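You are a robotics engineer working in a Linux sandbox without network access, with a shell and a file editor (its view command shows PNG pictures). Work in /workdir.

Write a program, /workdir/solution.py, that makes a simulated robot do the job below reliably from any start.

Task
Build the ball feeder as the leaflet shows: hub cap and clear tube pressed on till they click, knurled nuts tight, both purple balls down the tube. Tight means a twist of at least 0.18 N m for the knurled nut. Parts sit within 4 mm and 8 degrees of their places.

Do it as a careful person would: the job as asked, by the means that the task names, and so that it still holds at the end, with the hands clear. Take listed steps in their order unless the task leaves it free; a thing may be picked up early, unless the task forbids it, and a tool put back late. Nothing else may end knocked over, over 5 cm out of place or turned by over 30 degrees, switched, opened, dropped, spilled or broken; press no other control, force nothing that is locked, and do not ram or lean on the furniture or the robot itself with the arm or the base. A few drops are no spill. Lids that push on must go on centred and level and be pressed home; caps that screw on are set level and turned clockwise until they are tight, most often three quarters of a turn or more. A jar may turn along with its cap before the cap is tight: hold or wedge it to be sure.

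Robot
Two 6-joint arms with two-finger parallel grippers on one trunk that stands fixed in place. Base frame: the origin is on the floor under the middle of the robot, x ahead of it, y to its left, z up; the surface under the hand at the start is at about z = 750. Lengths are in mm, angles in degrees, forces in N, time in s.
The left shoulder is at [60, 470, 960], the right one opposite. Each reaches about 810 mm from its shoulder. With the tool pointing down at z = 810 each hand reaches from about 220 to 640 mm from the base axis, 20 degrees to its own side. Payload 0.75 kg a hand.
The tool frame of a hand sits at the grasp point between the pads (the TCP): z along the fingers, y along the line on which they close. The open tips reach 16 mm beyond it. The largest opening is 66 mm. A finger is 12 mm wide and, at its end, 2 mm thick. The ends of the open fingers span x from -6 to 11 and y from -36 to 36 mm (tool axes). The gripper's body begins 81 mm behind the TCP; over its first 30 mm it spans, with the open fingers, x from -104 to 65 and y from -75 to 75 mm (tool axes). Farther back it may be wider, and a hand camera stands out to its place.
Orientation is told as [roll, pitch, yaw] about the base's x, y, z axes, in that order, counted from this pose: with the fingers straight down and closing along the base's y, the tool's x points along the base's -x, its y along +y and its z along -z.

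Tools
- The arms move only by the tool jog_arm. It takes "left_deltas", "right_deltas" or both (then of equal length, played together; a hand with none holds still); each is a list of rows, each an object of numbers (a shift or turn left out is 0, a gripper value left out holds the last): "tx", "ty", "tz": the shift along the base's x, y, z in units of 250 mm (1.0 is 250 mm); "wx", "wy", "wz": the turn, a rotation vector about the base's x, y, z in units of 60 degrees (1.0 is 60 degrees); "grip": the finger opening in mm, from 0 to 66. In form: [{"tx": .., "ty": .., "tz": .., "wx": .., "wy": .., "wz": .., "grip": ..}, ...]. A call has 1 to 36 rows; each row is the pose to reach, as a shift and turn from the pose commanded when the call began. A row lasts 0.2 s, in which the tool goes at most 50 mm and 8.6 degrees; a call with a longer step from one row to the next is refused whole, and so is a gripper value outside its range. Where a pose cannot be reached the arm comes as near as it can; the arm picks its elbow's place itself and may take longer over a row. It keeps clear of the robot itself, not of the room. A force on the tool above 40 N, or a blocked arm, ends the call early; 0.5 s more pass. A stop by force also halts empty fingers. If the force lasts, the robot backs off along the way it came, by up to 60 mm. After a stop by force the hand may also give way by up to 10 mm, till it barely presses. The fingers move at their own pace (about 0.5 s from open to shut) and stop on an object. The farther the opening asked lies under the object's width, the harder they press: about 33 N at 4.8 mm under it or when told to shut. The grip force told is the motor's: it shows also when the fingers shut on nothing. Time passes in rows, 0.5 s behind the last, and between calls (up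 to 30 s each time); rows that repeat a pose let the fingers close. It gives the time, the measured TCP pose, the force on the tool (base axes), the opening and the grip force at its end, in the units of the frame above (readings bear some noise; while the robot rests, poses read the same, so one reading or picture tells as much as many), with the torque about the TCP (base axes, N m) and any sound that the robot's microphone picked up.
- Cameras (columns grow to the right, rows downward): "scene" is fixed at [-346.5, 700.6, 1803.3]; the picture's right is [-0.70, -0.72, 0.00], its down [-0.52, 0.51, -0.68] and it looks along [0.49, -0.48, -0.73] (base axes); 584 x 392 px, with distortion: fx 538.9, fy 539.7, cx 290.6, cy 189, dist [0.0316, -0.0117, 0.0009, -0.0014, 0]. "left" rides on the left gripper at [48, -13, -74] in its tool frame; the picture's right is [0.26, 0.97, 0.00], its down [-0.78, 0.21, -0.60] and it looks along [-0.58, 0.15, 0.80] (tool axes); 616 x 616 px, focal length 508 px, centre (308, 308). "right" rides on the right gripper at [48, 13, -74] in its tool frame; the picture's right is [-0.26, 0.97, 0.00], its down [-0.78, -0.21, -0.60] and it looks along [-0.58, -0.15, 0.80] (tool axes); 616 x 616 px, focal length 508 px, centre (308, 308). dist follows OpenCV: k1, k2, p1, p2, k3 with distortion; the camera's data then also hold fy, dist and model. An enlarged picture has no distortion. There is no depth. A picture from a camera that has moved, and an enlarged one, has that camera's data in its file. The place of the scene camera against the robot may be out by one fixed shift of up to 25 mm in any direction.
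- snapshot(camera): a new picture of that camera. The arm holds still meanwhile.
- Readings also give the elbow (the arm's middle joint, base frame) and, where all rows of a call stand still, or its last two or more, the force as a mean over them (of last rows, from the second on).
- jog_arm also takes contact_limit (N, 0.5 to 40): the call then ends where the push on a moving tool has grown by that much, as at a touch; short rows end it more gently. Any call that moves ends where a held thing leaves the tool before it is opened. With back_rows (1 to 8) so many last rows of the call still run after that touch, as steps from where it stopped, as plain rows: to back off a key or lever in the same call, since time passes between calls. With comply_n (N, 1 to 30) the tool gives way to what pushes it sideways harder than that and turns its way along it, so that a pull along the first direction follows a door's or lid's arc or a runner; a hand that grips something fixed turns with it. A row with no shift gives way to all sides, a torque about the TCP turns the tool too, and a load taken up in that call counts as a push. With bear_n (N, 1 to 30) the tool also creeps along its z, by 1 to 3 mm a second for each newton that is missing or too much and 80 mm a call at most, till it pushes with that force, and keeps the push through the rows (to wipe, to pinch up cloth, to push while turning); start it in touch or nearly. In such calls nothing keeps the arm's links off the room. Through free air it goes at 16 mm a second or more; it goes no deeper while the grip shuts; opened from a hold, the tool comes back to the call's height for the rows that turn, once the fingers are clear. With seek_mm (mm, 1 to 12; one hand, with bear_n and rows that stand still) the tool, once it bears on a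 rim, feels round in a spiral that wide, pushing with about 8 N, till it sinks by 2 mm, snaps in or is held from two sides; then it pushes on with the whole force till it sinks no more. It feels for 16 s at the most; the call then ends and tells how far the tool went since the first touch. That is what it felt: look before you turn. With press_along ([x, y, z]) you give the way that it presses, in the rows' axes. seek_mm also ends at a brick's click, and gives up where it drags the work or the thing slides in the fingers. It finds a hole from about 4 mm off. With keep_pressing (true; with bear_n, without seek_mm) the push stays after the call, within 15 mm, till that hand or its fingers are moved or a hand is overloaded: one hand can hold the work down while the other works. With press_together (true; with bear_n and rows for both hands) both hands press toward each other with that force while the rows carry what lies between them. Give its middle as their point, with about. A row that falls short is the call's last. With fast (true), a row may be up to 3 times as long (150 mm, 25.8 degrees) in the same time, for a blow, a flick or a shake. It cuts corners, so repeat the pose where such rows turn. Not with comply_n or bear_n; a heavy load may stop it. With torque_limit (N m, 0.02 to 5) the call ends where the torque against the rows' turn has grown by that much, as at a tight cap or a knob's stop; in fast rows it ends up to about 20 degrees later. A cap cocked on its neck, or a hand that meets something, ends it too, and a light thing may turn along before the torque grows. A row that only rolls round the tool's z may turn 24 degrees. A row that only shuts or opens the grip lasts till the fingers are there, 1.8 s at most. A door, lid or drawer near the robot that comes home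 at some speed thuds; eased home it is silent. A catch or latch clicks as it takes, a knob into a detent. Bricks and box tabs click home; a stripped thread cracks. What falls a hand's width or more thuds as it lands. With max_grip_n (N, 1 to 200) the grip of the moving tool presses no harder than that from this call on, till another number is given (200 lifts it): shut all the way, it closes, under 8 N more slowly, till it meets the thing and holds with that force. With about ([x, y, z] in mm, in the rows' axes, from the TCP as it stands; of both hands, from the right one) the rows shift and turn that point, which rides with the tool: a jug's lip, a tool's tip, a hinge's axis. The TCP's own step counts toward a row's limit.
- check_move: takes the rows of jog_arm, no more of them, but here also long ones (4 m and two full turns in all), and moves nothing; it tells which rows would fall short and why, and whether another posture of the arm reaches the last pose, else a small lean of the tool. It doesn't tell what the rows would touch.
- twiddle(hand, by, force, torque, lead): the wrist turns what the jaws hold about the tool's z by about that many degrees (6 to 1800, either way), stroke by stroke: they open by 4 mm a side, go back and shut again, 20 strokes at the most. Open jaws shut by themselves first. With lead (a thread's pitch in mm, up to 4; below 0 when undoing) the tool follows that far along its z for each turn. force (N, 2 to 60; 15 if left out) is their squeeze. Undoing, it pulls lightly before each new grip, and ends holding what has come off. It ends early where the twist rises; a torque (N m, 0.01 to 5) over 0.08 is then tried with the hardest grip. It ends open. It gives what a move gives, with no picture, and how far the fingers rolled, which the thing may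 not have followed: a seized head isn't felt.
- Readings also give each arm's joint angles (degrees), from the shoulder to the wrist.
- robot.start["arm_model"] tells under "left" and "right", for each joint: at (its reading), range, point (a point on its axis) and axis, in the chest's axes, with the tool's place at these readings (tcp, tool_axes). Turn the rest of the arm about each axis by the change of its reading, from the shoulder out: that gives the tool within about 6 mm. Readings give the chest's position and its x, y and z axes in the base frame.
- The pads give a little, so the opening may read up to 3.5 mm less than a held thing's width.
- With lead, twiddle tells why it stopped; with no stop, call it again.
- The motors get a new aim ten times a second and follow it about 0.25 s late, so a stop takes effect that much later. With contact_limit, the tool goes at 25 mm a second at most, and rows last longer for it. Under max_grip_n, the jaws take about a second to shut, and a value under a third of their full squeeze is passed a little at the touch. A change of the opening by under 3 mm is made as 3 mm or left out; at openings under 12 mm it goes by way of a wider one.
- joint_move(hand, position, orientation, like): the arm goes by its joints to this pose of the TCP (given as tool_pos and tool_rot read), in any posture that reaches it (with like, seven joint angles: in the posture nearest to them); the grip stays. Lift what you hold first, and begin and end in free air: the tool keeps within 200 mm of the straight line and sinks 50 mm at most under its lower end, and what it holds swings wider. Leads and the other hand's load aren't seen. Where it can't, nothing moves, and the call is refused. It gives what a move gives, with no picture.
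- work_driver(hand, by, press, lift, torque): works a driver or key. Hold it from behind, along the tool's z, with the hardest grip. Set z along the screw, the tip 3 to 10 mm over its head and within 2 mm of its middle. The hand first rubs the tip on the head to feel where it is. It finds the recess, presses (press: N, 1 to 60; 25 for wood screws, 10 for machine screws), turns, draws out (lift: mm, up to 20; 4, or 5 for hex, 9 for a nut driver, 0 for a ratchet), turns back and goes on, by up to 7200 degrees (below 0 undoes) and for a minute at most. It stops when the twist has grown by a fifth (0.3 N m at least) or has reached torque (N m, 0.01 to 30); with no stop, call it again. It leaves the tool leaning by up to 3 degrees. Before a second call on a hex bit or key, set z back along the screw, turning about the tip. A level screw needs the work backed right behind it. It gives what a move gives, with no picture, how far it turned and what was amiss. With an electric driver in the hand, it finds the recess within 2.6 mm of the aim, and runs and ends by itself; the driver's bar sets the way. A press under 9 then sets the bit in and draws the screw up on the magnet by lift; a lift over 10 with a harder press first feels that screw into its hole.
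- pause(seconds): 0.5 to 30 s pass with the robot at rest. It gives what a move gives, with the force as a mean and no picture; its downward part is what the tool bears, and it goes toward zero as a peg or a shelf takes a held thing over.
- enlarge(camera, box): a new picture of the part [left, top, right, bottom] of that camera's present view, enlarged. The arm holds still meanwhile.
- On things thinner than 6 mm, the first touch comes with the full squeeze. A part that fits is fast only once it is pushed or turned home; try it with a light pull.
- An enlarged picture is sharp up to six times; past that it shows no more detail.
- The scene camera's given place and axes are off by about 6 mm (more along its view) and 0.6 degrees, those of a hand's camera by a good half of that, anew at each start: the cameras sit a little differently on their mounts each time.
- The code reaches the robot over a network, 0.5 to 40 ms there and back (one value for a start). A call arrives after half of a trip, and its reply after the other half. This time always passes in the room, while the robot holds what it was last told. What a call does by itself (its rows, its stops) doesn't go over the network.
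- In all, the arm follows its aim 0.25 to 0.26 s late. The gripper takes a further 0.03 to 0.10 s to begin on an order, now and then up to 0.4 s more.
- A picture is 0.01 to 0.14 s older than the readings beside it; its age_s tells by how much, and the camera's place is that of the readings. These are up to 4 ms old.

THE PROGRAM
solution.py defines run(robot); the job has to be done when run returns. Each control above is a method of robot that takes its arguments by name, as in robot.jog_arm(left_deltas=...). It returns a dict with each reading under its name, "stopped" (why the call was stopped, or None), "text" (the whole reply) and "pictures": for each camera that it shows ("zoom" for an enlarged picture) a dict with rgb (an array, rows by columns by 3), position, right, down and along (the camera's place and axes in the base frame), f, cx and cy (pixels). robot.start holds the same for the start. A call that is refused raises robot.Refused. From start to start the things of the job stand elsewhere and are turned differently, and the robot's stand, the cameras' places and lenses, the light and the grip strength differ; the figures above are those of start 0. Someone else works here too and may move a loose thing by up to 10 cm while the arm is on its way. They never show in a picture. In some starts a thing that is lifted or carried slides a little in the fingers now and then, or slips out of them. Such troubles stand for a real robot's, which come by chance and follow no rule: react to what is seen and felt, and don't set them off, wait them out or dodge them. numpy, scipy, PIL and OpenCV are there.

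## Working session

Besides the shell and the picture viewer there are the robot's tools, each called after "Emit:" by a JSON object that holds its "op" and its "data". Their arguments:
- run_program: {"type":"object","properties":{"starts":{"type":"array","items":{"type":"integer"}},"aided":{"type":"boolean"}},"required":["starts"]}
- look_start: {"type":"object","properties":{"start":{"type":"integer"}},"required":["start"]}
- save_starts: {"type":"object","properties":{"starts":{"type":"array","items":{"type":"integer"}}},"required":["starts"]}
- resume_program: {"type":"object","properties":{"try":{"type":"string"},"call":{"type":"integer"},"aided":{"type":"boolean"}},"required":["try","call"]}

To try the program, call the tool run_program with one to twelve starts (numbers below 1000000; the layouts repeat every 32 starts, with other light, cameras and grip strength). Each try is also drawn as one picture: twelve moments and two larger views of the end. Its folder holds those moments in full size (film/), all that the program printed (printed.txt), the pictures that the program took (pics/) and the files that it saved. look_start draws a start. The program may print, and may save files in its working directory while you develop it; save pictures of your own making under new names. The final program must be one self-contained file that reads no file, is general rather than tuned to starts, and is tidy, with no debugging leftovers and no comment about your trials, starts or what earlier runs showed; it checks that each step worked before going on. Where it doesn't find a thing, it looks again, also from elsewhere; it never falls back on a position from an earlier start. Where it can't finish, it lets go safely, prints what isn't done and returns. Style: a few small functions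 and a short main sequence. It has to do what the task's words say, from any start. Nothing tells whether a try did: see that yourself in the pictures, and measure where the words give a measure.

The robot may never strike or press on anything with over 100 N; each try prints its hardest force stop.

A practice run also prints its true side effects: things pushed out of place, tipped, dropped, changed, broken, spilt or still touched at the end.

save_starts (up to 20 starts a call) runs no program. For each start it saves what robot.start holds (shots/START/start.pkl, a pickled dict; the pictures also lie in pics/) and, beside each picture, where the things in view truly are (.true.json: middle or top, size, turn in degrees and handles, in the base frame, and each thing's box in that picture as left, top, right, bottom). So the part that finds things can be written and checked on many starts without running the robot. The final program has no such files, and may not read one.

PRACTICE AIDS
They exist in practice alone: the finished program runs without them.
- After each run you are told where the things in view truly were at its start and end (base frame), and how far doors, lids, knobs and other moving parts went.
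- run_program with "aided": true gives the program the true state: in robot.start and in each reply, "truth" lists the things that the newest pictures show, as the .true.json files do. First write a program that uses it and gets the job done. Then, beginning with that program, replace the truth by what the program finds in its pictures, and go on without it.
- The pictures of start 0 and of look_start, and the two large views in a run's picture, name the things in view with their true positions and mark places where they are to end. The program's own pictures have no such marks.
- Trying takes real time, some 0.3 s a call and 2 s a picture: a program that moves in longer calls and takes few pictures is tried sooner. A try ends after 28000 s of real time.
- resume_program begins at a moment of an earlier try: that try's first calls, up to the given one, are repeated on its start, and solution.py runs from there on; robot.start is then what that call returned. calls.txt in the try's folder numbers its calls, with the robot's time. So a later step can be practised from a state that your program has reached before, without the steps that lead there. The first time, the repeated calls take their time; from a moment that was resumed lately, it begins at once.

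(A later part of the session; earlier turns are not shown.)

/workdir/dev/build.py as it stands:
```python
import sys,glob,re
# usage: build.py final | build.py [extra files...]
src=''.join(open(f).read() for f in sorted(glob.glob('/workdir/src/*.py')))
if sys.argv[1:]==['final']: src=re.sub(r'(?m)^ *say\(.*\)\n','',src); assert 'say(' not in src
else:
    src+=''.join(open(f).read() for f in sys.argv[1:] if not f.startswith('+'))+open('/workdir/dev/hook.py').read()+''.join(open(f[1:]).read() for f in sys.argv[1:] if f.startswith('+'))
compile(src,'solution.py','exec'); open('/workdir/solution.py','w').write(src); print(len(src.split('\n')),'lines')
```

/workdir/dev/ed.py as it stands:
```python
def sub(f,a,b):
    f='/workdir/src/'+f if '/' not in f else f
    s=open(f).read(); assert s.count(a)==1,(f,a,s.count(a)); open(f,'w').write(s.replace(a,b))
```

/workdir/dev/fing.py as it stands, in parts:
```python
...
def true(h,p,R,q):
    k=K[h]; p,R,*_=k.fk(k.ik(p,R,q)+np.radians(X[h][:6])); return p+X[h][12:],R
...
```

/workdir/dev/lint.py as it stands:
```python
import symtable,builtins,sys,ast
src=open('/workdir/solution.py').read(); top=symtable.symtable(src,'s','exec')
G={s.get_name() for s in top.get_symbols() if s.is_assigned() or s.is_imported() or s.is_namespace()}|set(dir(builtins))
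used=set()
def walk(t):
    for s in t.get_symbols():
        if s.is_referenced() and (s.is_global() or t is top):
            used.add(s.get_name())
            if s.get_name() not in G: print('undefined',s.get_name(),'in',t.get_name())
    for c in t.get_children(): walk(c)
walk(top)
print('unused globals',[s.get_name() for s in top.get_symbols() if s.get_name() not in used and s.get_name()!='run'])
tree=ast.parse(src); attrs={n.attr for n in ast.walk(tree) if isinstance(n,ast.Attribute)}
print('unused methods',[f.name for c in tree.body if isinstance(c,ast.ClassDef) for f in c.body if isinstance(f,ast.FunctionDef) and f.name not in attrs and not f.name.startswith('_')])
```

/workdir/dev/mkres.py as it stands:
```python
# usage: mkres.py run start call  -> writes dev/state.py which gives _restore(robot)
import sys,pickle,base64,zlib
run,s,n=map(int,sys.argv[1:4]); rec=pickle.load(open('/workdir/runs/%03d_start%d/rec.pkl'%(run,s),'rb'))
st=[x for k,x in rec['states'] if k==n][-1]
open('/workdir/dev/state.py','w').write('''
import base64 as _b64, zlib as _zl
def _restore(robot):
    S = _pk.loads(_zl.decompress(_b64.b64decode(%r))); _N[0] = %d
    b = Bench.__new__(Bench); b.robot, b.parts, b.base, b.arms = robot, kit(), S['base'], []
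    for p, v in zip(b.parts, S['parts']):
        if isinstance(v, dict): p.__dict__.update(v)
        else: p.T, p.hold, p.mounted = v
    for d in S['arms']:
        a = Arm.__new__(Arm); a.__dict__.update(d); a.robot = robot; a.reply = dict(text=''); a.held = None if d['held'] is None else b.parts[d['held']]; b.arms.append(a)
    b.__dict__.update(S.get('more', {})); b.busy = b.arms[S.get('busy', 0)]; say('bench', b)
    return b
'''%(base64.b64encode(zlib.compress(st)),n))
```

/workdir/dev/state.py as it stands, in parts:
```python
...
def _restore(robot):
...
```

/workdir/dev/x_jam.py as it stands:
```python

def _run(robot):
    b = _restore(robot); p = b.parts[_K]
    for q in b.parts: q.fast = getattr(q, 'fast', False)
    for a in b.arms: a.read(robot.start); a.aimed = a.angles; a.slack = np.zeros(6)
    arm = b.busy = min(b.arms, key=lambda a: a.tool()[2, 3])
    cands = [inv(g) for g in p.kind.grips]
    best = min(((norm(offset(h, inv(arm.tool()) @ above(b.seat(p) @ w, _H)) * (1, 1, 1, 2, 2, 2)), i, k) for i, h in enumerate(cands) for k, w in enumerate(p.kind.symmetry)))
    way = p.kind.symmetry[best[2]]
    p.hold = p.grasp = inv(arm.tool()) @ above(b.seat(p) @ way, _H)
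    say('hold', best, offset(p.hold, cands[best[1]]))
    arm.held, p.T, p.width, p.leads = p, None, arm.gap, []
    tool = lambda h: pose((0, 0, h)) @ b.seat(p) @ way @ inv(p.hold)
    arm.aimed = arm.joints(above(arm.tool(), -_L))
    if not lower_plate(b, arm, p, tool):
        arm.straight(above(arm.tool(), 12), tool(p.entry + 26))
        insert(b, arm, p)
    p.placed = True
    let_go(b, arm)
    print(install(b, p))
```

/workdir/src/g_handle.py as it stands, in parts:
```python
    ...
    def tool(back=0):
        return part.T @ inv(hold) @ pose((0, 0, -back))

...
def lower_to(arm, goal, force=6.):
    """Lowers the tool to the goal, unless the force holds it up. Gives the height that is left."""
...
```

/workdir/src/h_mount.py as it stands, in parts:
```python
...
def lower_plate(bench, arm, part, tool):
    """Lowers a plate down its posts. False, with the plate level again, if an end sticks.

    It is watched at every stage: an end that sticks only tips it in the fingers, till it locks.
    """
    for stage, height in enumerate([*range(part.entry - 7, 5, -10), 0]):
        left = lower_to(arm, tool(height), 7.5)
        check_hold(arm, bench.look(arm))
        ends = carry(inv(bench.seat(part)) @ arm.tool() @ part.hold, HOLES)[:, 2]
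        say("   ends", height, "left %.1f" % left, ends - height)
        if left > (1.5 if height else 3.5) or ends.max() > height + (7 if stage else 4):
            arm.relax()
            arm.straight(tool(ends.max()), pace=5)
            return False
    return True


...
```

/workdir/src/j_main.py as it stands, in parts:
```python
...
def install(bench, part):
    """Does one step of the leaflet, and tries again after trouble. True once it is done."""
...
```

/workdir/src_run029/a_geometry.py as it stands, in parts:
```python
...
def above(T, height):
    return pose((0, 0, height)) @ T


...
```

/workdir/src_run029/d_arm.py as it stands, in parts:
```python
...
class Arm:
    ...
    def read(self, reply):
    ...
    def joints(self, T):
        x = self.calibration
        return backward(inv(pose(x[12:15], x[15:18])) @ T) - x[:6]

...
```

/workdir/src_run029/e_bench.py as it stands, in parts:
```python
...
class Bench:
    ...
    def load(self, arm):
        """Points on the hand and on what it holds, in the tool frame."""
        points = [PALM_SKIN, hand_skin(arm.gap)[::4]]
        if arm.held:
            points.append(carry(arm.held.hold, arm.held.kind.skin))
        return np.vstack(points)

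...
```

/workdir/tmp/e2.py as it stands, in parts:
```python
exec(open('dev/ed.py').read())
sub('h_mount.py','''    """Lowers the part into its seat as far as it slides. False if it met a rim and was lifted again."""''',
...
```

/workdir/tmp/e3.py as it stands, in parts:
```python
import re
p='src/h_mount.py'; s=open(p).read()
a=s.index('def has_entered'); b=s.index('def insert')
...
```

```bash
cd /workdir; export OMP_NUM_THREADS=1; pkill -f t45.py; cat tmp/t45.txt; python3 - <<'E'
s=open('dev/x_par.py').read()
s=s.replace("    arm.aimed = arm.joints(above(arm.tool(), -_L))\n","    arm.aimed = arm.joints(above(arm.tool(), -_L))\n    arm.slack = (JOINT_SLACK + SLACK_GROWTH * max(arm.angles[1], 0)) * np.sign(arm.aimed - arm.angles)\n") if 'arm.aimed = arm.joints' in s else s
open('dev/x_par.py','w').write(s)
s=open('dev/x_jam.py').read()
s=s.replace("    arm.aimed = arm.joints(above(arm.tool(), -_L))\n","    arm.aimed = arm.joints(above(arm.tool(), -_L))\n    arm.slack = (JOINT_SLACK + SLACK_GROWTH * max(arm.angles[1], 0)) * np.sign(arm.aimed - arm.angles)\n")
open('dev/x_jam.py','w').write(s)
E
cat dev/x_par.py; grep -n slack dev/x_jam.py; python3 dev/mkres.py 29 13 156; python3 dev/build.py +dev/state.py +dev/x_par.py +dev/x_jam.py; sed -n '/^ *17[0-9] /p;/^ *18[0-9] /p' runs/029_start13/log.txt | cut -c1-170 | tail -40
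```

```text
0 [390 -40] cap [-123. -282.    7.] 0 cost inf base 40 [('bridge', 6)]
5 [ 440 -140] cap [-130. -173.    7.] 0 cost inf base 40 [('bridge', 6)]
6 [440 -90] cap [-136. -252.    7.] 0 cost inf base 40 [('bridge', 6)]
6 [440 -90] cap [-151. -208.    7.] 0 cost inf base 40 [('bridge', 6)]
8 [ 390 -140] chute [ -84. -216.   14.] 0 cost 10.0 base 40 [('bridge', 0)]
8 [ 390 -140] shelf [ -51. -254.    2.] 0 cost 9.4 base 40 [('bridge', 4), ('nut', 8)]
10 [ 490 -140] shelf [ -59. -246.    2.] 0 cost inf base 40 [('bridge', 4)]
19 [390 -90] chute [-80.  75.  14.] 0 cost 10.0 base 3 []
19 [390 -90] tube [   2. -100.   13.] 90 cost 9.2 base 6 []
20 [540 -40] servo [-69. 101.  10.] 90 cost 10.0 base 3 []
20 [540 -40] cap [-159. -237.    7.] 0 cost inf base 40 [('bridge', 6)]
20 [540 -40] cap [-122. -241.    7.] 0 cost inf base 40 [('bridge', 6)]
20 [540 -40] cap [-112. -305.    7.] 0 cost inf base 40 [('bridge', 2)]
23 [390 -90] chute [-151.  -74.   14.] 0 cost inf base 40 [('bridge', 7)]
23 [390 -90] chute [-153.  -61.   14.] 0 cost 10.7 base 40 [('bridge', 11)]
_K,_H,_L=2,42.2,2.7
5:    for a in b.arms: a.read(robot.start); a.aimed = a.angles; a.slack = np.zeros(6)
15:    arm.slack = (JOINT_SLACK + SLACK_GROWTH * max(arm.angles[1], 0)) * np.sign(arm.aimed - arm.angles)
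2192 lines
 170  365.1    line_up 4.03 [3.67 1.66 2.17] [ 0.41 -0.52  0.09]
 172  370.1    closed 39.3 31.3 moved [ 0.04 -0.1   0.19 -0.05 -0.09  0.2 ]
 175  375.6    look [ 0.45 -0.65 -0.31  0.12  0.05  0.02]
 175  375.6    hold 0.46 [0.55 0.18 0.1  0.05 1.09 0.17] gap 39.3
 175  375.6    other 0.48
 177  377.1    look [ 0.5  -0.43 -0.53  0.06  0.12  0.  ]
 177  377.1    hold 0.46 [0.46 0.19 0.25 0.03 1.23 0.14] gap 39.3
 177  377.1    other 0.49
 178  379.1    line_up 0.57 [-0.44 -0.33 -0.62] [-0.05  0.07 -0.03]
 179  382.2    line_up 1.59 [1.2  0.27 3.5 ] [-0.17  0.16 -0.29]
 180  385.2    line_up 0.27 [-0.04 -0.26 -1.12] [ 0.15  0.08 -0.03]
 180  385.2    lower [-0.01  0.3  10.98] led 0.0 [ 0.1 -0.5  1.4]
 181  386.7    lower [0.06 0.35 0.67] led 2.7 [ 0.6 -0.1  3.5]
 182  386.7    look [ 0.1  -0.51 -0.39  0.17  0.02  0.04]
 182  386.7    hold 0.56 [0.92 0.19 0.71 0.03 0.94 0.2 ] gap 39.3
 182  386.7    other 0.50
 182  386.7    ends [-6.46 -5.74]
 182  386.7    lower [-0.25 -0.13 42.18] led 2.7 [ 0.6 -0.1  3.5]
 183  388.6    lower [ 0.38 -0.84 22.51] led 3.1 [-0.2  0.8  3.4]
 184  390.4    lower [ 0.54 -0.53 10.18] led 10.7 [-2.5 -2.8 10.8]
 184  390.4    RIM [ 0.45 -0.33  9.4   0.79 -0.3  -0.17] (0, 0)
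 188  395.4    look [ 0.46 -0.39 -0.37  0.07  0.03 -0.04]
 188  395.4    hold 0.29 [-0.19  0.   -0.11  0.01  0.03  0.03] gap 39.3
 188  395.4    other 0.57
 188  395.4    SLID 0.57 [ 1.25  0.08 -0.11  0.05  9.55  0.08]
 189  396.8     jog_arm {} | stops so far: 1, the hardest at 40 N | stopped in row 4 (right hand): the force on the tool passed its limit at 40 N (the readings are from a
 189  396.8 TROUBLE the right arm: stopped in row 4 (right hand): the force on the tool passed its limit at 40 N (the readings are from after the stop); the commanded pos
```

Emit:
{"op": "resume_program", "data": {"try": "029_start13", "call": 182, "aided": true}}

```text
start 13: the program ran to its end; ended at 483 s after 59 calls; force stops 0; side effects: none; picture: runs/032_start13/film.png
truly, at the start (base frame, mm): servo middle [473.0, 88.0, 795.0], turned -63.0 degrees; ball chute middle [329.0, -90.0, 771.0], turned 73.0 degrees; shelf plate middle [475.0, -310.0, 767.0], turned -90.0 degrees; pocket wheel middle [457.0, 201.0, 772.0], turned 51.0 degrees; tube bridge middle [402.0, -310.0, 774.0], turned -90.0 degrees; purple ball middle [283.0, -15.0, 766.0], turned -126.0 degrees; purple ball middle [287.0, 213.0, 766.0], turned 12.0 degrees; knurled nut middle [336.0, -163.0, 764.0], turned 118.0 degrees; knurled nut middle [339.0, -220.0, 764.0], turned 37.0 degrees; hub cap middle [278.0, 26.0, 764.0], turned 136.0 degrees; clear tube middle [281.0, -215.0, 770.0], turned -9.0 degrees; green work board middle [390.0, -90.0, 757.0], turned -90.0 degrees; feeder base middle [440.0, -90.0, 807.0], turned -90.0 degrees; ball feeder leaflet middle [622.0, -120.0, 883.0], turned -90.0 degrees; carrying handle middle [677.0, 242.0, 793.0], turned to 0.0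 degrees (shut 0.0, open 90.0); left arrow key middle [711.0, 253.0, 854.0], slid to -0.0 (shut 0.0, open 2.0)
truly, at the end (base frame, mm): servo middle [440.0, -79.0, 813.0], turned -90.0 degrees; ball chute middle [418.0, -126.0, 789.0], turned -90.0 degrees; shelf plate middle [472.0, -90.0, 810.0], turned -91.0 degrees; pocket wheel middle [457.0, 201.0, 772.0], turned 51.0 degrees; tube bridge middle [402.0, -310.0, 774.0], turned -90.0 degrees; purple ball middle [283.0, -15.0, 766.0], turned -126.0 degrees; knurled nut middle [336.0, -163.0, 764.0], turned 118.0 degrees; knurled nut middle [339.0, -220.0, 764.0], turned 37.0 degrees; hub cap middle [278.0, 26.0, 764.0], turned 136.0 degrees; clear tube middle [283.0, -218.0, 770.0], turned -54.0 degrees; feeder base middle [440.0, -90.0, 807.0], turned -90.0 degrees; green work board middle [390.0, -90.0, 757.0], turned -90.0 degrees; ball feeder leaflet middle [622.0, -120.0, 883.0], turned -90.0 degrees; ctrl key middle [615.0, 390.0, 854.0], slid to -0.0 (shut 0.0, open 2.0); fn key middle [627.0, 373.0, 854.0], slid to -0.0 (shut 0.0, open 2.0); left shift key middle [638.0, 396.0, 854.0], slid to -0.0 (shut 0.0, open 2.0)
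truly, parts that move: carrying handle turns from 0 (shut) to 90 (open) degrees: 0 at the start, 0 to 0 on the way, 0 at the end; left arrow key slides from 0 (shut) to 2 (open) mm: -0 at the start, -0 to -0 on the way, -0 at the end; ctrl key slides from 0 (shut) to 2 (open) mm: -0 at the start, -0 to -0 on the way, -0 at the end; fn key slides from 0 (shut) to 2 (open) mm: -0 at the start, -0 to -0 on the way, -0 at the end; left shift key slides from 0 (shut) to 2 (open) mm: -0 at the start, -0 to -0 on the way, -0 at the end
True
```

```bash
cd /workdir; cut -c1-170 runs/032_start13/log.txt | grep -v "other\|look" | head -90
```

```text
 156    0.0 hold (np.float64(3.849265514026075), 1191, 0) [ 2.57  0.55  0.38 -0.22  1.33  0.37]
 156    0.0    lower [0.  0.  1.2] led 2.7 [0.8 0.3 3.3]
 157  388.3    lower [-0.42 -0.03 -2.69] led 2.8 [0.  0.2 2.4]
 158  388.3    hold 0.56 [ 0.11  0.04 -0.36  0.02  2.56  0.06] gap 39.3
 158  388.3    ends 41 left -2.7 [ 2.71 -2.5 ]
 158  388.3    lower [-0.35  0.3   7.74] led 2.9 [0.  0.2 2.4]
 159  390.0    lower [ 0.11  0.02 -2.46] led 2.4 [1.3 1.  2.9]
 160  390.0    hold 0.43 [-0.13  0.18 -0.33  0.03  0.62  0.14] gap 39.3
 160  390.0    ends 31 left -2.5 [13.51 -2.8 ]
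 165  396.6    hold 0.56 [-0.06 -0.02 -0.26  0.04  1.1  -0.02] gap 39.3
 167  398.9    hold 0.57 [-0.01 -0.01 -0.17  0.05  0.6   0.03] gap 39.3
 168  400.8    line_up 1.72 [-1.5  -0.47 -2.1 ] [ 0.14  0.23 -0.12]
 169  404.1    line_up 1.65 [1.48 0.72 1.17] [0.05 0.03 0.  ]
 170  407.9    line_up 2.39 [1.64 1.29 1.95] [ 0.35 -0.13 -0.29]
 171  411.6    line_up 0.54 [ 0.27 -0.12 -0.14] [ 0.15  0.04 -0.2 ]
 171  411.6    lower [-0.48  0.15 11.  ] led 0.0 [-2.  -0.9  0.8]
 172  413.1    lower [-0.22 -0.62 -2.12] led -0.1 [-0.1 -1.6  2.2]
 173  413.1    hold 0.59 [ 0.11 -0.02 -0.24  0.08  0.69  0.05] gap 39.3
 173  413.1    ends 41 left -2.1 [-1.52 -1.9 ]
 173  413.1    lower [ 0.02 -0.83  8.12] led 0.1 [-0.1 -1.6  2.2]
 174  414.8    lower [ 0.52 -0.64  2.51] led 4.6 [-1.2 -2.2  9.1]
 175  414.8    hold 0.56 [ 0.14  0.   -0.27  0.08  0.7   0.05] gap 39.3
 175  414.8    ends 31 left 2.5 [2.2  2.65]
 177  417.4    RIM [ 0.   -0.75 34.8   0.17  0.26 -0.11] (0, 0)
 180  420.9    hold 0.56 [-0.04 -0.02 -0.13  0.04  0.6   0.02] gap 39.3
 181  423.9    line_up 1.50 [ 1.18  0.78 -1.97] [0.04 0.01 0.08]
 182  427.0    line_up 0.25 [ 0.03 -0.22 -1.16] [-0.28  0.17  0.07]
 182  427.0    lower [-0.01  0.15 12.43] led 0.0 [0.2 0.9 0.9]
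 183  428.6    lower [ 0.96 -0.13  6.53] led 8.5 [-4.9 -5.6 10.3]
 184  428.6    hold 0.59 [ 0.02 -0.01 -0.19  0.06  0.62  0.04] gap 39.3
 184  428.6    ends 41 left 6.5 [5.47 6.76]
 186  431.4    RIM [ 1.72  0.79 48.81 -0.03 -0.1   0.15] (0, 0)
 189  434.8    hold 0.57 [-0.08 -0.01 -0.13  0.04  0.59  0.02] gap 39.3
 190  437.3    line_up 3.15 [2.11 2.24 2.28] [ 0.55 -0.51 -0.08]
 191  441.1    line_up 2.30 [-0.99 -1.86 -3.04] [-0.25  0.9  -0.29]
 192  444.6    line_up 1.88 [ 0.15 -1.82 -1.01] [-0.33  0.53 -0.26]
 193  448.4    line_up 1.66 [ 0.21 -1.62 -0.59] [ 0.02  0.01 -0.12]
 194  452.1    line_up 1.35 [-0.12 -1.26 -0.94] [-0.11  0.27 -0.3 ]
 195  455.8    line_up 1.41 [1.09 0.26 0.93] [ 0.13 -0.08  0.24]
 196  459.6    line_up 1.29 [-0.44 -1.06 -0.95] [-0.1   0.18 -0.24]
 197  463.3    line_up 0.28 [ 0.14  0.14 -1.25] [-0.09  0.09 -0.08]
 197  463.3    lower [-0.24 -0.16 12.34] led 0.0 [ 0.2 -0.3  1.3]
 198  464.8    lower [-0.1  -0.79 -2.64] led -0.6 [-0.3  1.2  0.8]
 199  464.8    hold 0.58 [ 0.01 -0.04 -0.18  0.06  0.57  0.02] gap 39.3
 199  464.8    ends 41 left -2.6 [-2.97 -2.46]
 199  464.8    lower [-0.28 -0.97  7.51] led -0.5 [-0.3  1.2  0.8]
 200  466.5    lower [-0.61 -0.93 -1.92] led -0.4 [-1.1 -1.9  3.2]
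 201  466.5    hold 0.58 [ 0.07 -0.05 -0.27  0.05  1.66 -0.01] gap 39.3
 201  466.5    ends 31 left -1.9 [-0.12 -1.82]
 201  466.5    lower [-0.48 -0.91  8.27] led -0.3 [-1.1 -1.9  3.2]
 202  468.2    lower [ 0.16 -1.69 -3.02] led -1.3 [-0.2 -0.5  1.1]
 203  468.2    hold 0.55 [ 0.17 -0.06 -0.35  0.04  2.62 -0.07] gap 39.3
 203  468.2    ends 21 left -3.0 [ 0.78 -3.07]
 203  468.2    lower [ 0.03 -1.6   7.15] led -1.2 [-0.2 -0.5  1.1]
 204  469.9    lower [ 0.34 -1.17 -0.66] led 0.1 [1.1 0.5 1.2]
 205  469.9    hold 0.56 [ 0.2  -0.08 -0.37  0.04  2.58 -0.07] gap 39.3
 205  469.9    ends 11 left -0.7 [ 2.72 -0.87]
 205  469.9    lower [ 0.36 -0.97 10.32] led 0.1 [1.1 0.5 1.2]
 206  471.5    lower [ 0.3  -1.54  0.91] led 3.0 [-2.6 -1.9  6.5]
 207  472.7    lower [ 0.6  -0.64  0.59] led 6.7 [-3.  -3.6  9.7]
 208  472.7    hold 0.59 [ 0.18 -0.09 -0.43  0.07  2.83 -0.02] gap 39.3
 208  472.7    ends 0 left 0.6 [4.24 0.63]
 208  472.7    left 0.8 [-3.  -3.6  9.7]
 215  482.6    base [ 0.16  0.27 -0.12] at [ 0.43  0.48 -0.16] met 0.71
 215  482.6    review 0.82 met 0.87 [-0.25  0.04  0.08 -0.06 -1.97 -0.35] [-0.44  0.04  0.45  0.03 -0.04 -0.32]
 215  482.6 cpu 6.271164112
```

```bash
cd /workdir; export OMP_NUM_THREADS=1; python3 - <<'E'
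exec(open('dev/ed.py').read())
sub('h_mount.py','''        left = lower_to(arm, tool(height), 7.5)
        check_hold''','''        left = lower_to(arm, tool(height), 10.5 if stage else 7.5)
        check_hold''')
E
cat > dev/x_inst.py <<'E'

def _run(robot):
    b = _restore(robot)
    for q in b.parts: q.fast = getattr(q, 'fast', False)
    for a in b.arms: a.read(robot.start); a.aimed = a.angles
    print(install(b, b.parts[1]))
E
grep -n "=====" runs/029_start15/log.txt | head; python3 dev/mkres.py 29 15 95; python3 dev/build.py +dev/state.py +dev/x_inst.py; cat src/f_plan.py
```

```text
21:  36   47.5 ===== servo
60:  75  152.6 ===== chute
73:  95  188.8 ===== chute
83: 113  225.1 ===== chute
107: 147  276.8 ===== chute
114: 159  314.6 ===== chute
121: 171  336.9 ===== chute
145: 205  389.9 ===== chute
2176 lines


# ---------------------------------------------------------------- choosing grips

APPROACH = 70
HAND_CORNERS = np.vstack([PALM.corners, FINGER_TIP])
PUT_DOWN_COST = 4
SPOT_PITCH = 4
SPOTS = np.moveaxis(np.mgrid[-166:67:SPOT_PITCH, -320:321:SPOT_PITCH], 0, -1)


def reach_costs(arm, tools, lift):
    """How awkward the tool poses are for the arm, with the way to them from behind and from above."""
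    stages = (tools, tools @ pose((0, 0, -APPROACH)), above(tools, lift))
    tilt, roll = 180 - lean(tools), np.abs(tools[..., 2, 1])
    return np.max([arm.strain(arm.joints(T)) for T in stages], 0) + (tilt / 45) ** 2 + (roll / .15) ** 2


def finger_room(bench, part, T, tool, gap):
    """How much room the hand has round the part at the pose T, and on its way there."""
    palm = carry(tool, np.vstack([PALM_SKIN, PALM_SKIN[::3] - (0, 0, APPROACH)]))
    fingers = carry(tool, hand_skin(gap))
    return min(bench.distance(fingers, [part], np.interp(elevation(fingers), (-3, 0, 1.3), (.8, 2, 8))),
               bench.clearance(palm, [part], 24) / 3, part.kind.shape.distance(carry(inv(T), palm), 16) / 2)


def crowding(room):
    return 6 * (1 - min(room, 8) / 8) ** 2 if room > .8 else np.inf


class Station:
    """A place of a part, and for each arm, like pose and grip what it costs to hold the part there."""

    def __init__(self, bench, part, T, lift=40, rest=False):
        self.bench, self.part, self.T, self.rest, self.checked = bench, part, T, rest, set()
        self.poses = T @ part.kind.symmetry
        self.tools = self.poses[:, None] @ part.kind.grips
        lowest = (self.tools[..., 2, :3] @ HAND_CORNERS.T).min(-1) + self.tools[..., 2, 3]
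        usable = (np.abs(self.tools[..., 2, 1]) < .6) & (self.tools[..., 2, 2] < -.15)
        usable &= lowest > floor_under(T[:3, 3]) + .8
        self.costs = np.full((2,) + usable.shape, np.inf)
        if usable.any():
            for costs, arm in zip(self.costs, bench.arms):
                costs[usable] = reach_costs(arm, self.tools[usable], lift)

    def check(self, side, grip):
        """Adds the cost of crowding to the best like pose. True if it was added before."""
        like = self.costs[side, :, grip].argmin()
        if (like, grip) in self.checked:
            return True
        gap = self.part.kind.widths[grip] + 7
        room = finger_room(self.bench, self.part, self.T, self.tools[like, grip], gap)
        self.costs[:, like, grip] += crowding(room)
        self.checked.add((like, grip))
        return False


def free_places(kind, turn, free, worth):
    """The best few places for a part turned so, from each spot's distance to other things and its worth."""
    cells = np.round(carry(resting(kind.shape, turn, (0, 0)), kind.skin)[:, :2] / SPOT_PITCH).astype(int)
    footprint = np.zeros(2 * np.abs(cells).max(0) + 1, bool)
    footprint[tuple((cells + np.abs(cells).max(0)).T)] = True
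    room = ndimage.minimum_filter(free, footprint=footprint, mode="constant")
    worth, places = np.where(room > 11, np.minimum(room, 45) + worth, -np.inf), []
    while len(places) < 10 and np.isfinite(worth.max()):
        spot = SPOTS.reshape(-1, 2)[worth.argmax()]
        worth[norm(SPOTS - spot, axis=2) < 45] = -np.inf
        places.append(resting(kind.shape, turn, spot))
    return places


def rest_places(bench, part):
    """Free places on the mat where the part can be put down to be gripped anew."""
    kind, postures = part.kind, part.kind.stands[:]
    if part.T is not None and min(abs(lean(part.T) - lean(T)) for T in postures) > 15:
        postures.append(pose(-part.T[:3, 3]) @ part.T)
    turns = [spin(yaw) @ posture for posture in postures
             for yaw in range(0, 360 // len(kind.symmetry) if posture[2, 2] > .99 else 360, 15)]
    obstacles = np.vstack([carry(T, shape.skin(7)) for shape, T in bench.things([part])] + bench.blocked)
    free = KDTree(obstacles[:, :2]).query(SPOTS)[0]
    middle = np.mean([arm.calibration[13] for arm in bench.arms])
    return [T for turn in turns for T in free_places(kind, turn, free, -.1 * np.abs(SPOTS[..., 1] - middle))]


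def cheapest_route(stations):
    """The cost and the carries (from, to, arm, grip) that bring a part from the first to the last."""
    grip_costs = stations[0].part.kind.grip_costs
    costs = np.array([station.costs.min(1) for station in stations])
    while True:
        to_go, rounds = np.r_[np.full(len(stations) - 1, np.inf), 0], []
        for _ in range(4 if len(stations) > 2 else 1):
            arrive = costs + to_go[:, None, None]
            arrive[0] = np.inf
            total = (costs + arrive.min(0) + grip_costs).reshape(len(stations), -1)
            rounds.append((total.argmin(1), arrive.argmin(0)))
            to_go = np.r_[total.min(1)[:-1] + PUT_DOWN_COST, 0]
        if not np.isfinite(to_go[0]):
            return np.inf, []
        route, here = [], 0
        for choices, targets in rounds[::-1]:
            side, grip = divmod(choices[here], len(grip_costs))
            route.append((here, targets[side, grip], side, grip))
            here = targets[side, grip]
            if here == len(stations) - 1:
                break
        fresh = [k for a, b, side, grip in route for k in (a, b) if not stations[k].check(side, grip)]
        if not fresh:
            return to_go[0] - PUT_DOWN_COST, [(stations[a], stations[b], *way) for a, b, *way in route]
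        for k in fresh:
            costs[k] = stations[k].costs.min(1)


def levelled(kind, T):
    """The like pose of a round part whose y axis is level."""
    if kind.name == "ball":
        return pose(carry(T, kind.shape.middle) - kind.shape.middle)
    return T @ spin(np.degrees(np.arctan2(T[2, 1], T[2, 0]))) if kind.round else T


def plan(bench, part):
    """The next carry: the arm, the part's pose, the grip, and a place to rest it or None for its seat."""
    here = Station(bench, part, levelled(part.kind, part.T))
    for side, tool in part.failures:
        here.costs[side] += 3 * np.exp(-3 * ((here.tools - tool)[..., :3, :3] ** 2).sum((-2, -1)))
    seat = Station(bench, part, bench.seat(part), part.entry + 30)
    seat.costs[..., part.kind.grip_costs >= MAKESHIFT] = np.inf
    cost, route = cheapest_route([here, seat])
    if cost > PUT_DOWN_COST + 3:
        rests = [Station(bench, part, T, rest=True) for T in rest_places(bench, part)]
        cost, route = cheapest_route([here, *rests, seat])
    if not route:
        raise Trouble("no way to carry the " + part.name)
    _, target, side, grip = route[0]
    say("plan", part.name, "cost %.1f" % cost, [(bench.arms[s].side, carry(part.kind.grips[g], PAD).round(1).tolist(), "tilts", [round(float(180 - lean(k.tools[k.costs[s, :, g].argmin(), g]))) for k in (a, b)], b.T[:3, 3].round()) for a, b, s, g in route])
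    return bench.arms[side], here.poses[here.costs[side, :, grip].argmin()], grip, target.T if target.rest else None
```

Emit:
{"op": "resume_program", "data": {"try": "029_start15", "call": 95, "aided": true}}

```text
start 15: the program ran to its end; ended at 300 s after 54 calls; force stops 0; side effects: none; picture: runs/033_start15/film.png
truly, at the start (base frame, mm): servo middle [393.0, 46.0, 795.0], turned 26.0 degrees; ball chute middle [283.0, 20.0, 771.0], turned 91.0 degrees; shelf plate middle [425.0, -360.0, 767.0], turned -90.0 degrees; pocket wheel middle [415.0, 139.0, 772.0], turned -111.0 degrees; tube bridge middle [257.0, -222.0, 774.0], turned -87.0 degrees; purple ball middle [274.0, 199.0, 766.0], turned 73.0 degrees; knurled nut middle [275.0, -107.0, 764.0], turned -122.0 degrees; knurled nut middle [376.0, -257.0, 764.0], turned -65.0 degrees; hub cap middle [216.0, -48.0, 764.0], turned -28.0 degrees; clear tube middle [256.0, -419.0, 770.0], turned 13.0 degrees; green work board middle [340.0, -140.0, 757.0], turned -90.0 degrees; feeder base middle [390.0, -140.0, 807.0], turned -90.0 degrees; ball feeder leaflet middle [572.0, -170.0, 883.0], turned -90.0 degrees; craft stick middle [495.0, -550.0, 751.0], turned -78.0 degrees
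truly, at the end (base frame, mm): servo middle [390.0, -130.0, 813.0], turned -90.0 degrees; ball chute middle [368.0, -177.0, 789.0], turned -90.0 degrees; shelf plate middle [425.0, -360.0, 767.0], turned -90.0 degrees; pocket wheel middle [415.0, 139.0, 772.0], turned -111.0 degrees; tube bridge middle [257.0, -222.0, 774.0], turned -87.0 degrees; purple ball middle [223.0, 337.0, 759.0], turned -12.0 degrees; purple ball middle [274.0, 199.0, 766.0], turned 73.0 degrees; knurled nut middle [275.0, -107.0, 764.0], turned -123.0 degrees; knurled nut middle [376.0, -257.0, 764.0], turned -65.0 degrees; hub cap middle [216.0, -48.0, 764.0], turned -29.0 degrees; clear tube middle [258.0, -422.0, 770.0], turned -54.0 degrees; feeder base middle [390.0, -140.0, 807.0], turned -90.0 degrees; green work board middle [340.0, -140.0, 757.0], turned -90.0 degrees; ctrl key middle [565.0, 340.0, 854.0], slid to -0.0 (shut 0.0, open 2.0); ball feeder leaflet middle [572.0, -170.0, 883.0], turned -90.0 degrees; left shift key middle [588.0, 346.0, 854.0], slid to -0.0 (shut 0.0, open 2.0)
truly, parts that move: ctrl key slides from 0 (shut) to 2 (open) mm: -0 at the start, -0 to -0 on the way, -0 at the end; fn key slides from 0 (shut) to 2 (open) mm: -0 at the start, -0 to -0 on the way, -0 at the end; alt key slides from 0 (shut) to 2 (open) mm: -0 at the start, -0 to -0 on the way, -0 at the end; left shift key slides from 0 (shut) to 2 (open) mm: -0 at the start, -0 to -0 on the way, -0 at the end; Z key slides from 0 (shut) to 2 (open) mm: -0 at the start, -0 to -0 on the way, -0 at the end; X key slides from 0 (shut) to 2 (open) mm: -0 at the start, -0 to -0 on the way, -0 at the end; caps key slides from 0 (shut) to 2 (open) mm: -0 at the start, -0 to -0 on the way, -0 at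 the end; tab key slides from 0 (shut) to 2 (open) mm: -0 at the start, -0 to -0 on the way, -0 at the end
True
```

```bash
cd /workdir; grep -n "search ball" runs/029_start15/log.txt | head -3 | cut -c1-220; python3 - <<'E'
import json,glob
for f in sorted(glob.glob('/workdir/shots/15/pics/*.true.json')):
    d=json.load(open(f)); d=d if isinstance(d,list) else d.get('things',d)
    print(f,[(t.get('name'),t.get('middle')) for t in d if 'purple' in str(t.get('name'))])
E
cut -c1-200 runs/033_start15/log.txt | grep -v "other\|look" | head -60; python3 dev/build.py final; python3 dev/lint.py
```

```text
19:  36   47.5 search ball 0.88 [-116.2  339.1    0.1] 0 |
105: 147  276.8 search ball 0.91 [-116.2  339.     0.5] 0 |
143: 205  389.9 search ball 0.90 [-116.1  339.     0.3] 0 |
/workdir/shots/15/pics/000_left.true.json [('purple ball', None)]
/workdir/shots/15/pics/000_right.true.json [('purple ball', None)]
/workdir/shots/15/pics/000_scene.true.json [('purple ball', None)]
  95    0.0 ===== chute
 100  198.2 search chute 0.64 [-50.3  91.9  -3.1] 2 |
 105  208.4 plan chute cost 15.2 [('right', [12.1, 0.0, 18.5], 'tilts', [0, 0], array([-74., 144.,   0.])), ('right', [0.0, -12.0, 13.0], 'tilts', [5, 5], array([-22., -37.,  18.]))]
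 107  221.3    track 0.76 [-0.08 -0.16  0.09 -0.16  0.09 -0.01]
 109  223.2    track 0.89 [ 0.26 -0.22  0.46 -0.46  0.03  0.05]
 111  226.3    line_up 0.13 [-0.01 -0.13  0.39] [ 0.01 -0.    0.03]
 112  227.4    closed 1.9 29.1 moved [ 0.1  -0.42  0.19  0.2  -0.11 -0.01]
 115  233.1    hold 0.71 [ 0.12  0.05  0.55 -0.06  0.27  0.06] gap 1.9
 116  235.1    lower [-1.34 -2.15  9.25] led 0.0 [ 2.6  5.6 -1.9]
 117  237.1    lower [-1.35 -2.55  2.37] led 4.4 [0.5 0.5 6.3]
 124  248.5 search chute 0.87 [-73.8 142.4  -0.1] 0 |
 124  248.5 plan chute cost 1.2 [('right', [0.0, -12.0, 13.0], 'tilts', [5, 5], array([-22., -37.,  18.]))]
 126  254.9    track 0.75 [-0.31 -0.45 -0.27 -0.03  0.56 -0.09]
 128  256.6    track 0.81 [-0.13 -0.2  -0.49  0.09  0.22  0.1 ]
 130  259.7    line_up 2.30 [ 0.05 -2.3  -0.75] [-0.69  0.06  0.02]
 131  263.0    line_up 0.85 [ 0.85 -0.02  1.65] [ 0.22 -0.19 -0.24]
 132  264.2    closed 25.9 29.2 moved [-0.02  0.1  -0.    0.    0.   -0.  ]
 136  276.6    hold 0.82 [ 0.47  0.01  0.05 -0.15  0.94  0.02] gap 25.9
 136  276.6    base [-0.04 -0.33 -0.36] at [ 0.11 -0.22 -0.36] met 0.89
 138  278.4    hold 0.82 [ 0.49  0.01 -0.03 -0.14  1.03  0.02] gap 25.9
 138  278.4    base [0.14 0.27 0.21] at [ 0.24  0.06 -0.14] met 0.94
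 139  280.5    line_up 0.65 [-0.1   0.64  0.71] [-0.44 -0.05 -0.03]
 140  283.7    line_up 1.77 [-0.5   1.68  0.49] [ 0.07 -0.03  0.31]
 141  286.8    line_up 0.22 [ 0.1  -0.18 -0.31] [-0.04 -0.04 -0.1 ]
 141  286.8    lower [-0.09  0.13  7.32] led 0.0 [0.  1.  2.3]
 142  288.2    lower [ 0.1   0.69 -0.4 ] led 1.6 [-2.7 -0.6  6.3]
 142  288.2    lower [ 0.1   0.69 -0.4 ] led 1.6 [-2.7 -0.6  6.3]
 142  288.2    left -0.4 [-2.7 -0.6  6.3]
 149  299.8    base [-0.08  0.08  0.13] at [ 0.16  0.14 -0.01] met 0.84
 149  299.8    review 0.88 met 0.81 [ 0.33  0.49 -0.02  0.37  0.12 -0.06] [ 0.35  0.47 -0.06  0.    0.01 -0.07]
 149  299.8 cpu 14.919938780999999
2089 lines
unused globals ['FINGER_ROOT', 'BOTH_Y', 'a', 'b']
unused methods []
```

```bash
cd /workdir; python3 - <<'E'
import json,glob,re
for s in range(0,22):
    out=set()
    for f in sorted(glob.glob('/workdir/shots/%d/pics/*.true.json'%s)):
        d=json.load(open(f)); 
        items=d if isinstance(d,list) else [x for v in d.values() if isinstance(v,list) for x in v]
        for t in items:
            if isinstance(t,dict) and ('purple' in str(t.get('name')) or 'feeder base' in str(t.get('name'))):
                k=[v for kk,v in t.items() if 'middle' in kk][0]; out.add((t['name'][:6],)+tuple(round(x) for x in k))
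    print(s,sorted(out))
E
grep -n "search ball" runs/02[89]_*/log.txt | cut -c1-200 | awk -F: '!s[$1]++'
```

```text
runs/028_start0/log.txt:19:  34   48.2 search ball 0.93 [-138.1   49.2    0. ] 0 | 0.92 [-164.   259.1    1.4] 0 |
runs/028_start1/log.txt:19:  36   47.5 search ball 0.91 [-118.   290.2    7.9] 0 | 0.83 [ -1.2 222.9   0.5] 0 |
runs/028_start4/log.txt:19:  34   47.0 search ball 0.90 [ 60.9 121.   -0.6] 0 | 0.86 [-140.2   44.1   -0.1] 0 |
runs/028_start49/log.txt:19:  36   46.4 search ball 0.91 [-120.   284.2    8.2] 0 | 0.88 [-157.4  298.5    2.6] 0 |
runs/028_start5/log.txt:19:  34   46.0 search ball 0.91 [-157.9  169.1    0.3] 0 | 0.84 [  9.8 158.1   0.7] 0 |
runs/028_start8/log.txt:19:  34   49.0 search ball 0.95 [ 52.5 181.4  -0.2] 0 | 0.85 [ 32.1 239.2   0.2] 0 |
runs/029_start10/log.txt:19:  36   46.1 search ball 0.88 [-56.1 246.5   1. ] 0 | 0.85 [-154.9  294.6    0.6] 0 |
runs/029_start12/log.txt:19:  34   47.5 search ball 0.95 [ 36.6 350.8  -6.3] 0 | 0.93 [ 30.7 159.1   1. ] 0 |
runs/029_start13/log.txt:19:  36   47.5 search ball 0.89 [-157.1   75.1   -0.2] 0 | 0.86 [-152.8  302.9    0.9] 0 |
runs/029_start15/log.txt:19:  36   47.5 search ball 0.88 [-116.2  339.1    0.1] 0 |
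runs/029_start51/log.txt:19:  34   44.3 search ball 0.95 [-142.9  194.2    0.1] 0 | 0.94 [ 65.9 288.    0.4] 0 |
runs/029_start9/log.txt:19:  34   46.8 search ball 0.93 [-97.1  90.    0.3] 0 | 0.91 [-95.9  27.   -0.3] 0 |Traceback (most recent call last):
  File "<stdin>", line 9, in <module>
IndexError: list index out of range
```

```bash
cd /workdir; head -c 900 shots/15/pics/000_scene.true.json; echo; ls runs/029_start15 runs/029_start15/pics | head -30; grep -n "purple" runs/029_start15/log.txt | head -3 | cut -c1-600
```

```text
{"time_s": 0.0, "things": [{"name": "servo", "centre": [393.0, 46.0, 795.0], "size": [54.0, 20.0, 76.0], "yaw": 26.0, "tilt": 0, "foot_top_z": [757.0, 833.0]}, {"name": "ball chute", "centre": [283.0, 20.0, 771.0], "size": [27.0, 66.0, 28.0], "yaw": 91.0, "tilt": 0, "foot_top_z": [757.0, 785.0], "box": [227, 190, 248, 224]}, {"name": "shelf plate", "centre": [425.0, -360.0, 767.0], "size": [144.0, 40.0, 5.0], "yaw": -90.0, "tilt": 0, "foot_top_z": [765.0, 770.0], "box": [354, 90, 420, 122]}, {"name": "pocket wheel", "centre": [415.0, 139.0, 772.0], "size": [91.0, 91.0, 30.0], "yaw": -111.0, "tilt": 0, "foot_top_z": [757.0, 787.0], "box": [148, 142, 185, 174]}, {"name": "tube bridge", "centre": [257.0, -222.0, 774.0], "size": [144.0, 34.0, 35.0], "yaw": -87.0, "tilt": 0, "foot_top_z": [757.0, 792.0], "box": [315, 171, 384, 206]}, {"name": "purple ball", "centre": [274.0, 199.0, 766.0], "s
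runs/029_start15:
calls.txt
film
film.png
log.txt
pics
printed.txt
rec.pkl
solution.py

runs/029_start15/pics:
000_left.json
000_left.png
000_right.json
000_right.png
000_scene.json
000_scene.png
003_left.json
003_left.png
006_left.json
006_left.png
008_left.json
008_left.png
011_left.json
011_left.png
013_left.json
013_left.png
015_left.json
015_left.png
018_left.json
```

View /workdir/runs/033_start15/film.png

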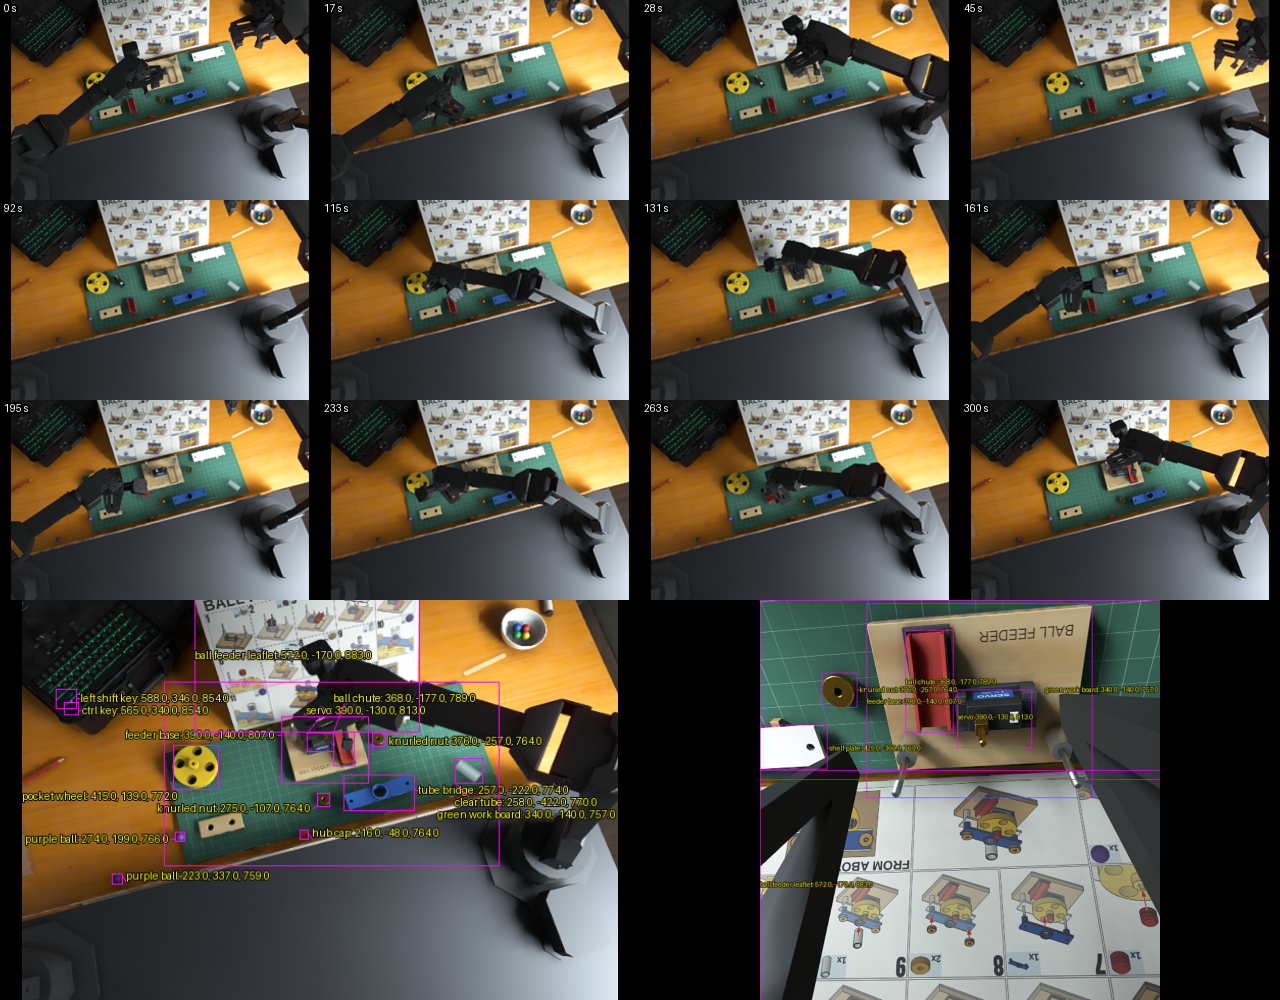

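```bash
cd /workdir; python3 - <<'E'
import json,glob,re
for s in range(0,22):
    out=set()
    for f in sorted(glob.glob('/workdir/shots/%d/pics/*.true.json'%s)):
        d=json.load(open(f))
        for t in d['things']:
            if 'purple' in t['name'] or 'feeder base' in t['name']: out.add((t['name'][:6],)+tuple(round(x) for x in t['centre']))
    print(s,sorted(out))
E
sed -n 100,182p src/a_geometry.py | grep -n "floor_under\|def elevation" -A10 | head -50; grep -n "TABLE_LEVEL\|MAT_\(LOW\|HIGH\|AREA\)\|def floor_under\|def elevation" src/*.py
```

```text
0 [('feeder', 390, 60, 807), ('purple', 226, 319, 766), ('purple', 252, 109, 766)]
1 [('feeder', 440, -90, 807), ('purple', 322, 200, 774), ('purple', 439, 133, 766)]
2 [('feeder', 440, 60, 807), ('purple', 344, 2, 766)]
3 [('feeder', 490, 10, 807), ('purple', 319, 178, 766), ('purple', 455, 145, 766)]
4 [('feeder', 440, 60, 807), ('purple', 300, 104, 766), ('purple', 500, 181, 766)]
5 [('feeder', 490, 10, 807), ('purple', 332, 179, 766), ('purple', 500, 168, 766)]
6 [('feeder', 540, -40, 807), ('purple', 399, 114, 766), ('purple', 551, 312, 759)]
7 [('feeder', 390, -140, 807), ('purple', 240, 163, 766), ('purple', 300, -171, 766)]
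8 [('feeder', 390, 60, 807), ('purple', 422, 299, 766), ('purple', 442, 241, 766)]
9 [('feeder', 390, 60, 807), ('purple', 293, 150, 766), ('purple', 294, 87, 766)]
10 [('feeder', 540, -90, 807), ('purple', 385, 205, 766), ('purple', 484, 157, 766)]
11 [('feeder', 390, 10, 807), ('purple', 268, 329, 766), ('purple', 434, 133, 766)]
12 [('feeder', 390, -40, 807), ('purple', 421, 119, 766), ('purple', 427, 311, 759)]
13 [('feeder', 440, -90, 807), ('purple', 283, -15, 766), ('purple', 287, 213, 766)]
14 [('feeder', 390, 10, 807), ('purple', 241, 228, 766), ('purple', 273, 12, 766)]
15 [('feeder', 390, -140, 807), ('purple', 274, 199, 766)]
16 []
17 []
18 []
19 []
20 []
21 []
src/b_models.py:6:TABLE_LEVEL = -7
src/b_models.py:42:BACK_OF_TABLE = Shape([Solid([(x, y, z) for x, y in corners for z in (TABLE_LEVEL, 115)], 999) for corners in (
src/cc_find.py:9:def floor_under(points, margin=0):
src/cc_find.py:12:    return np.where(on_mat, 0, TABLE_LEVEL)
src/cc_find.py:15:def elevation(points):
```

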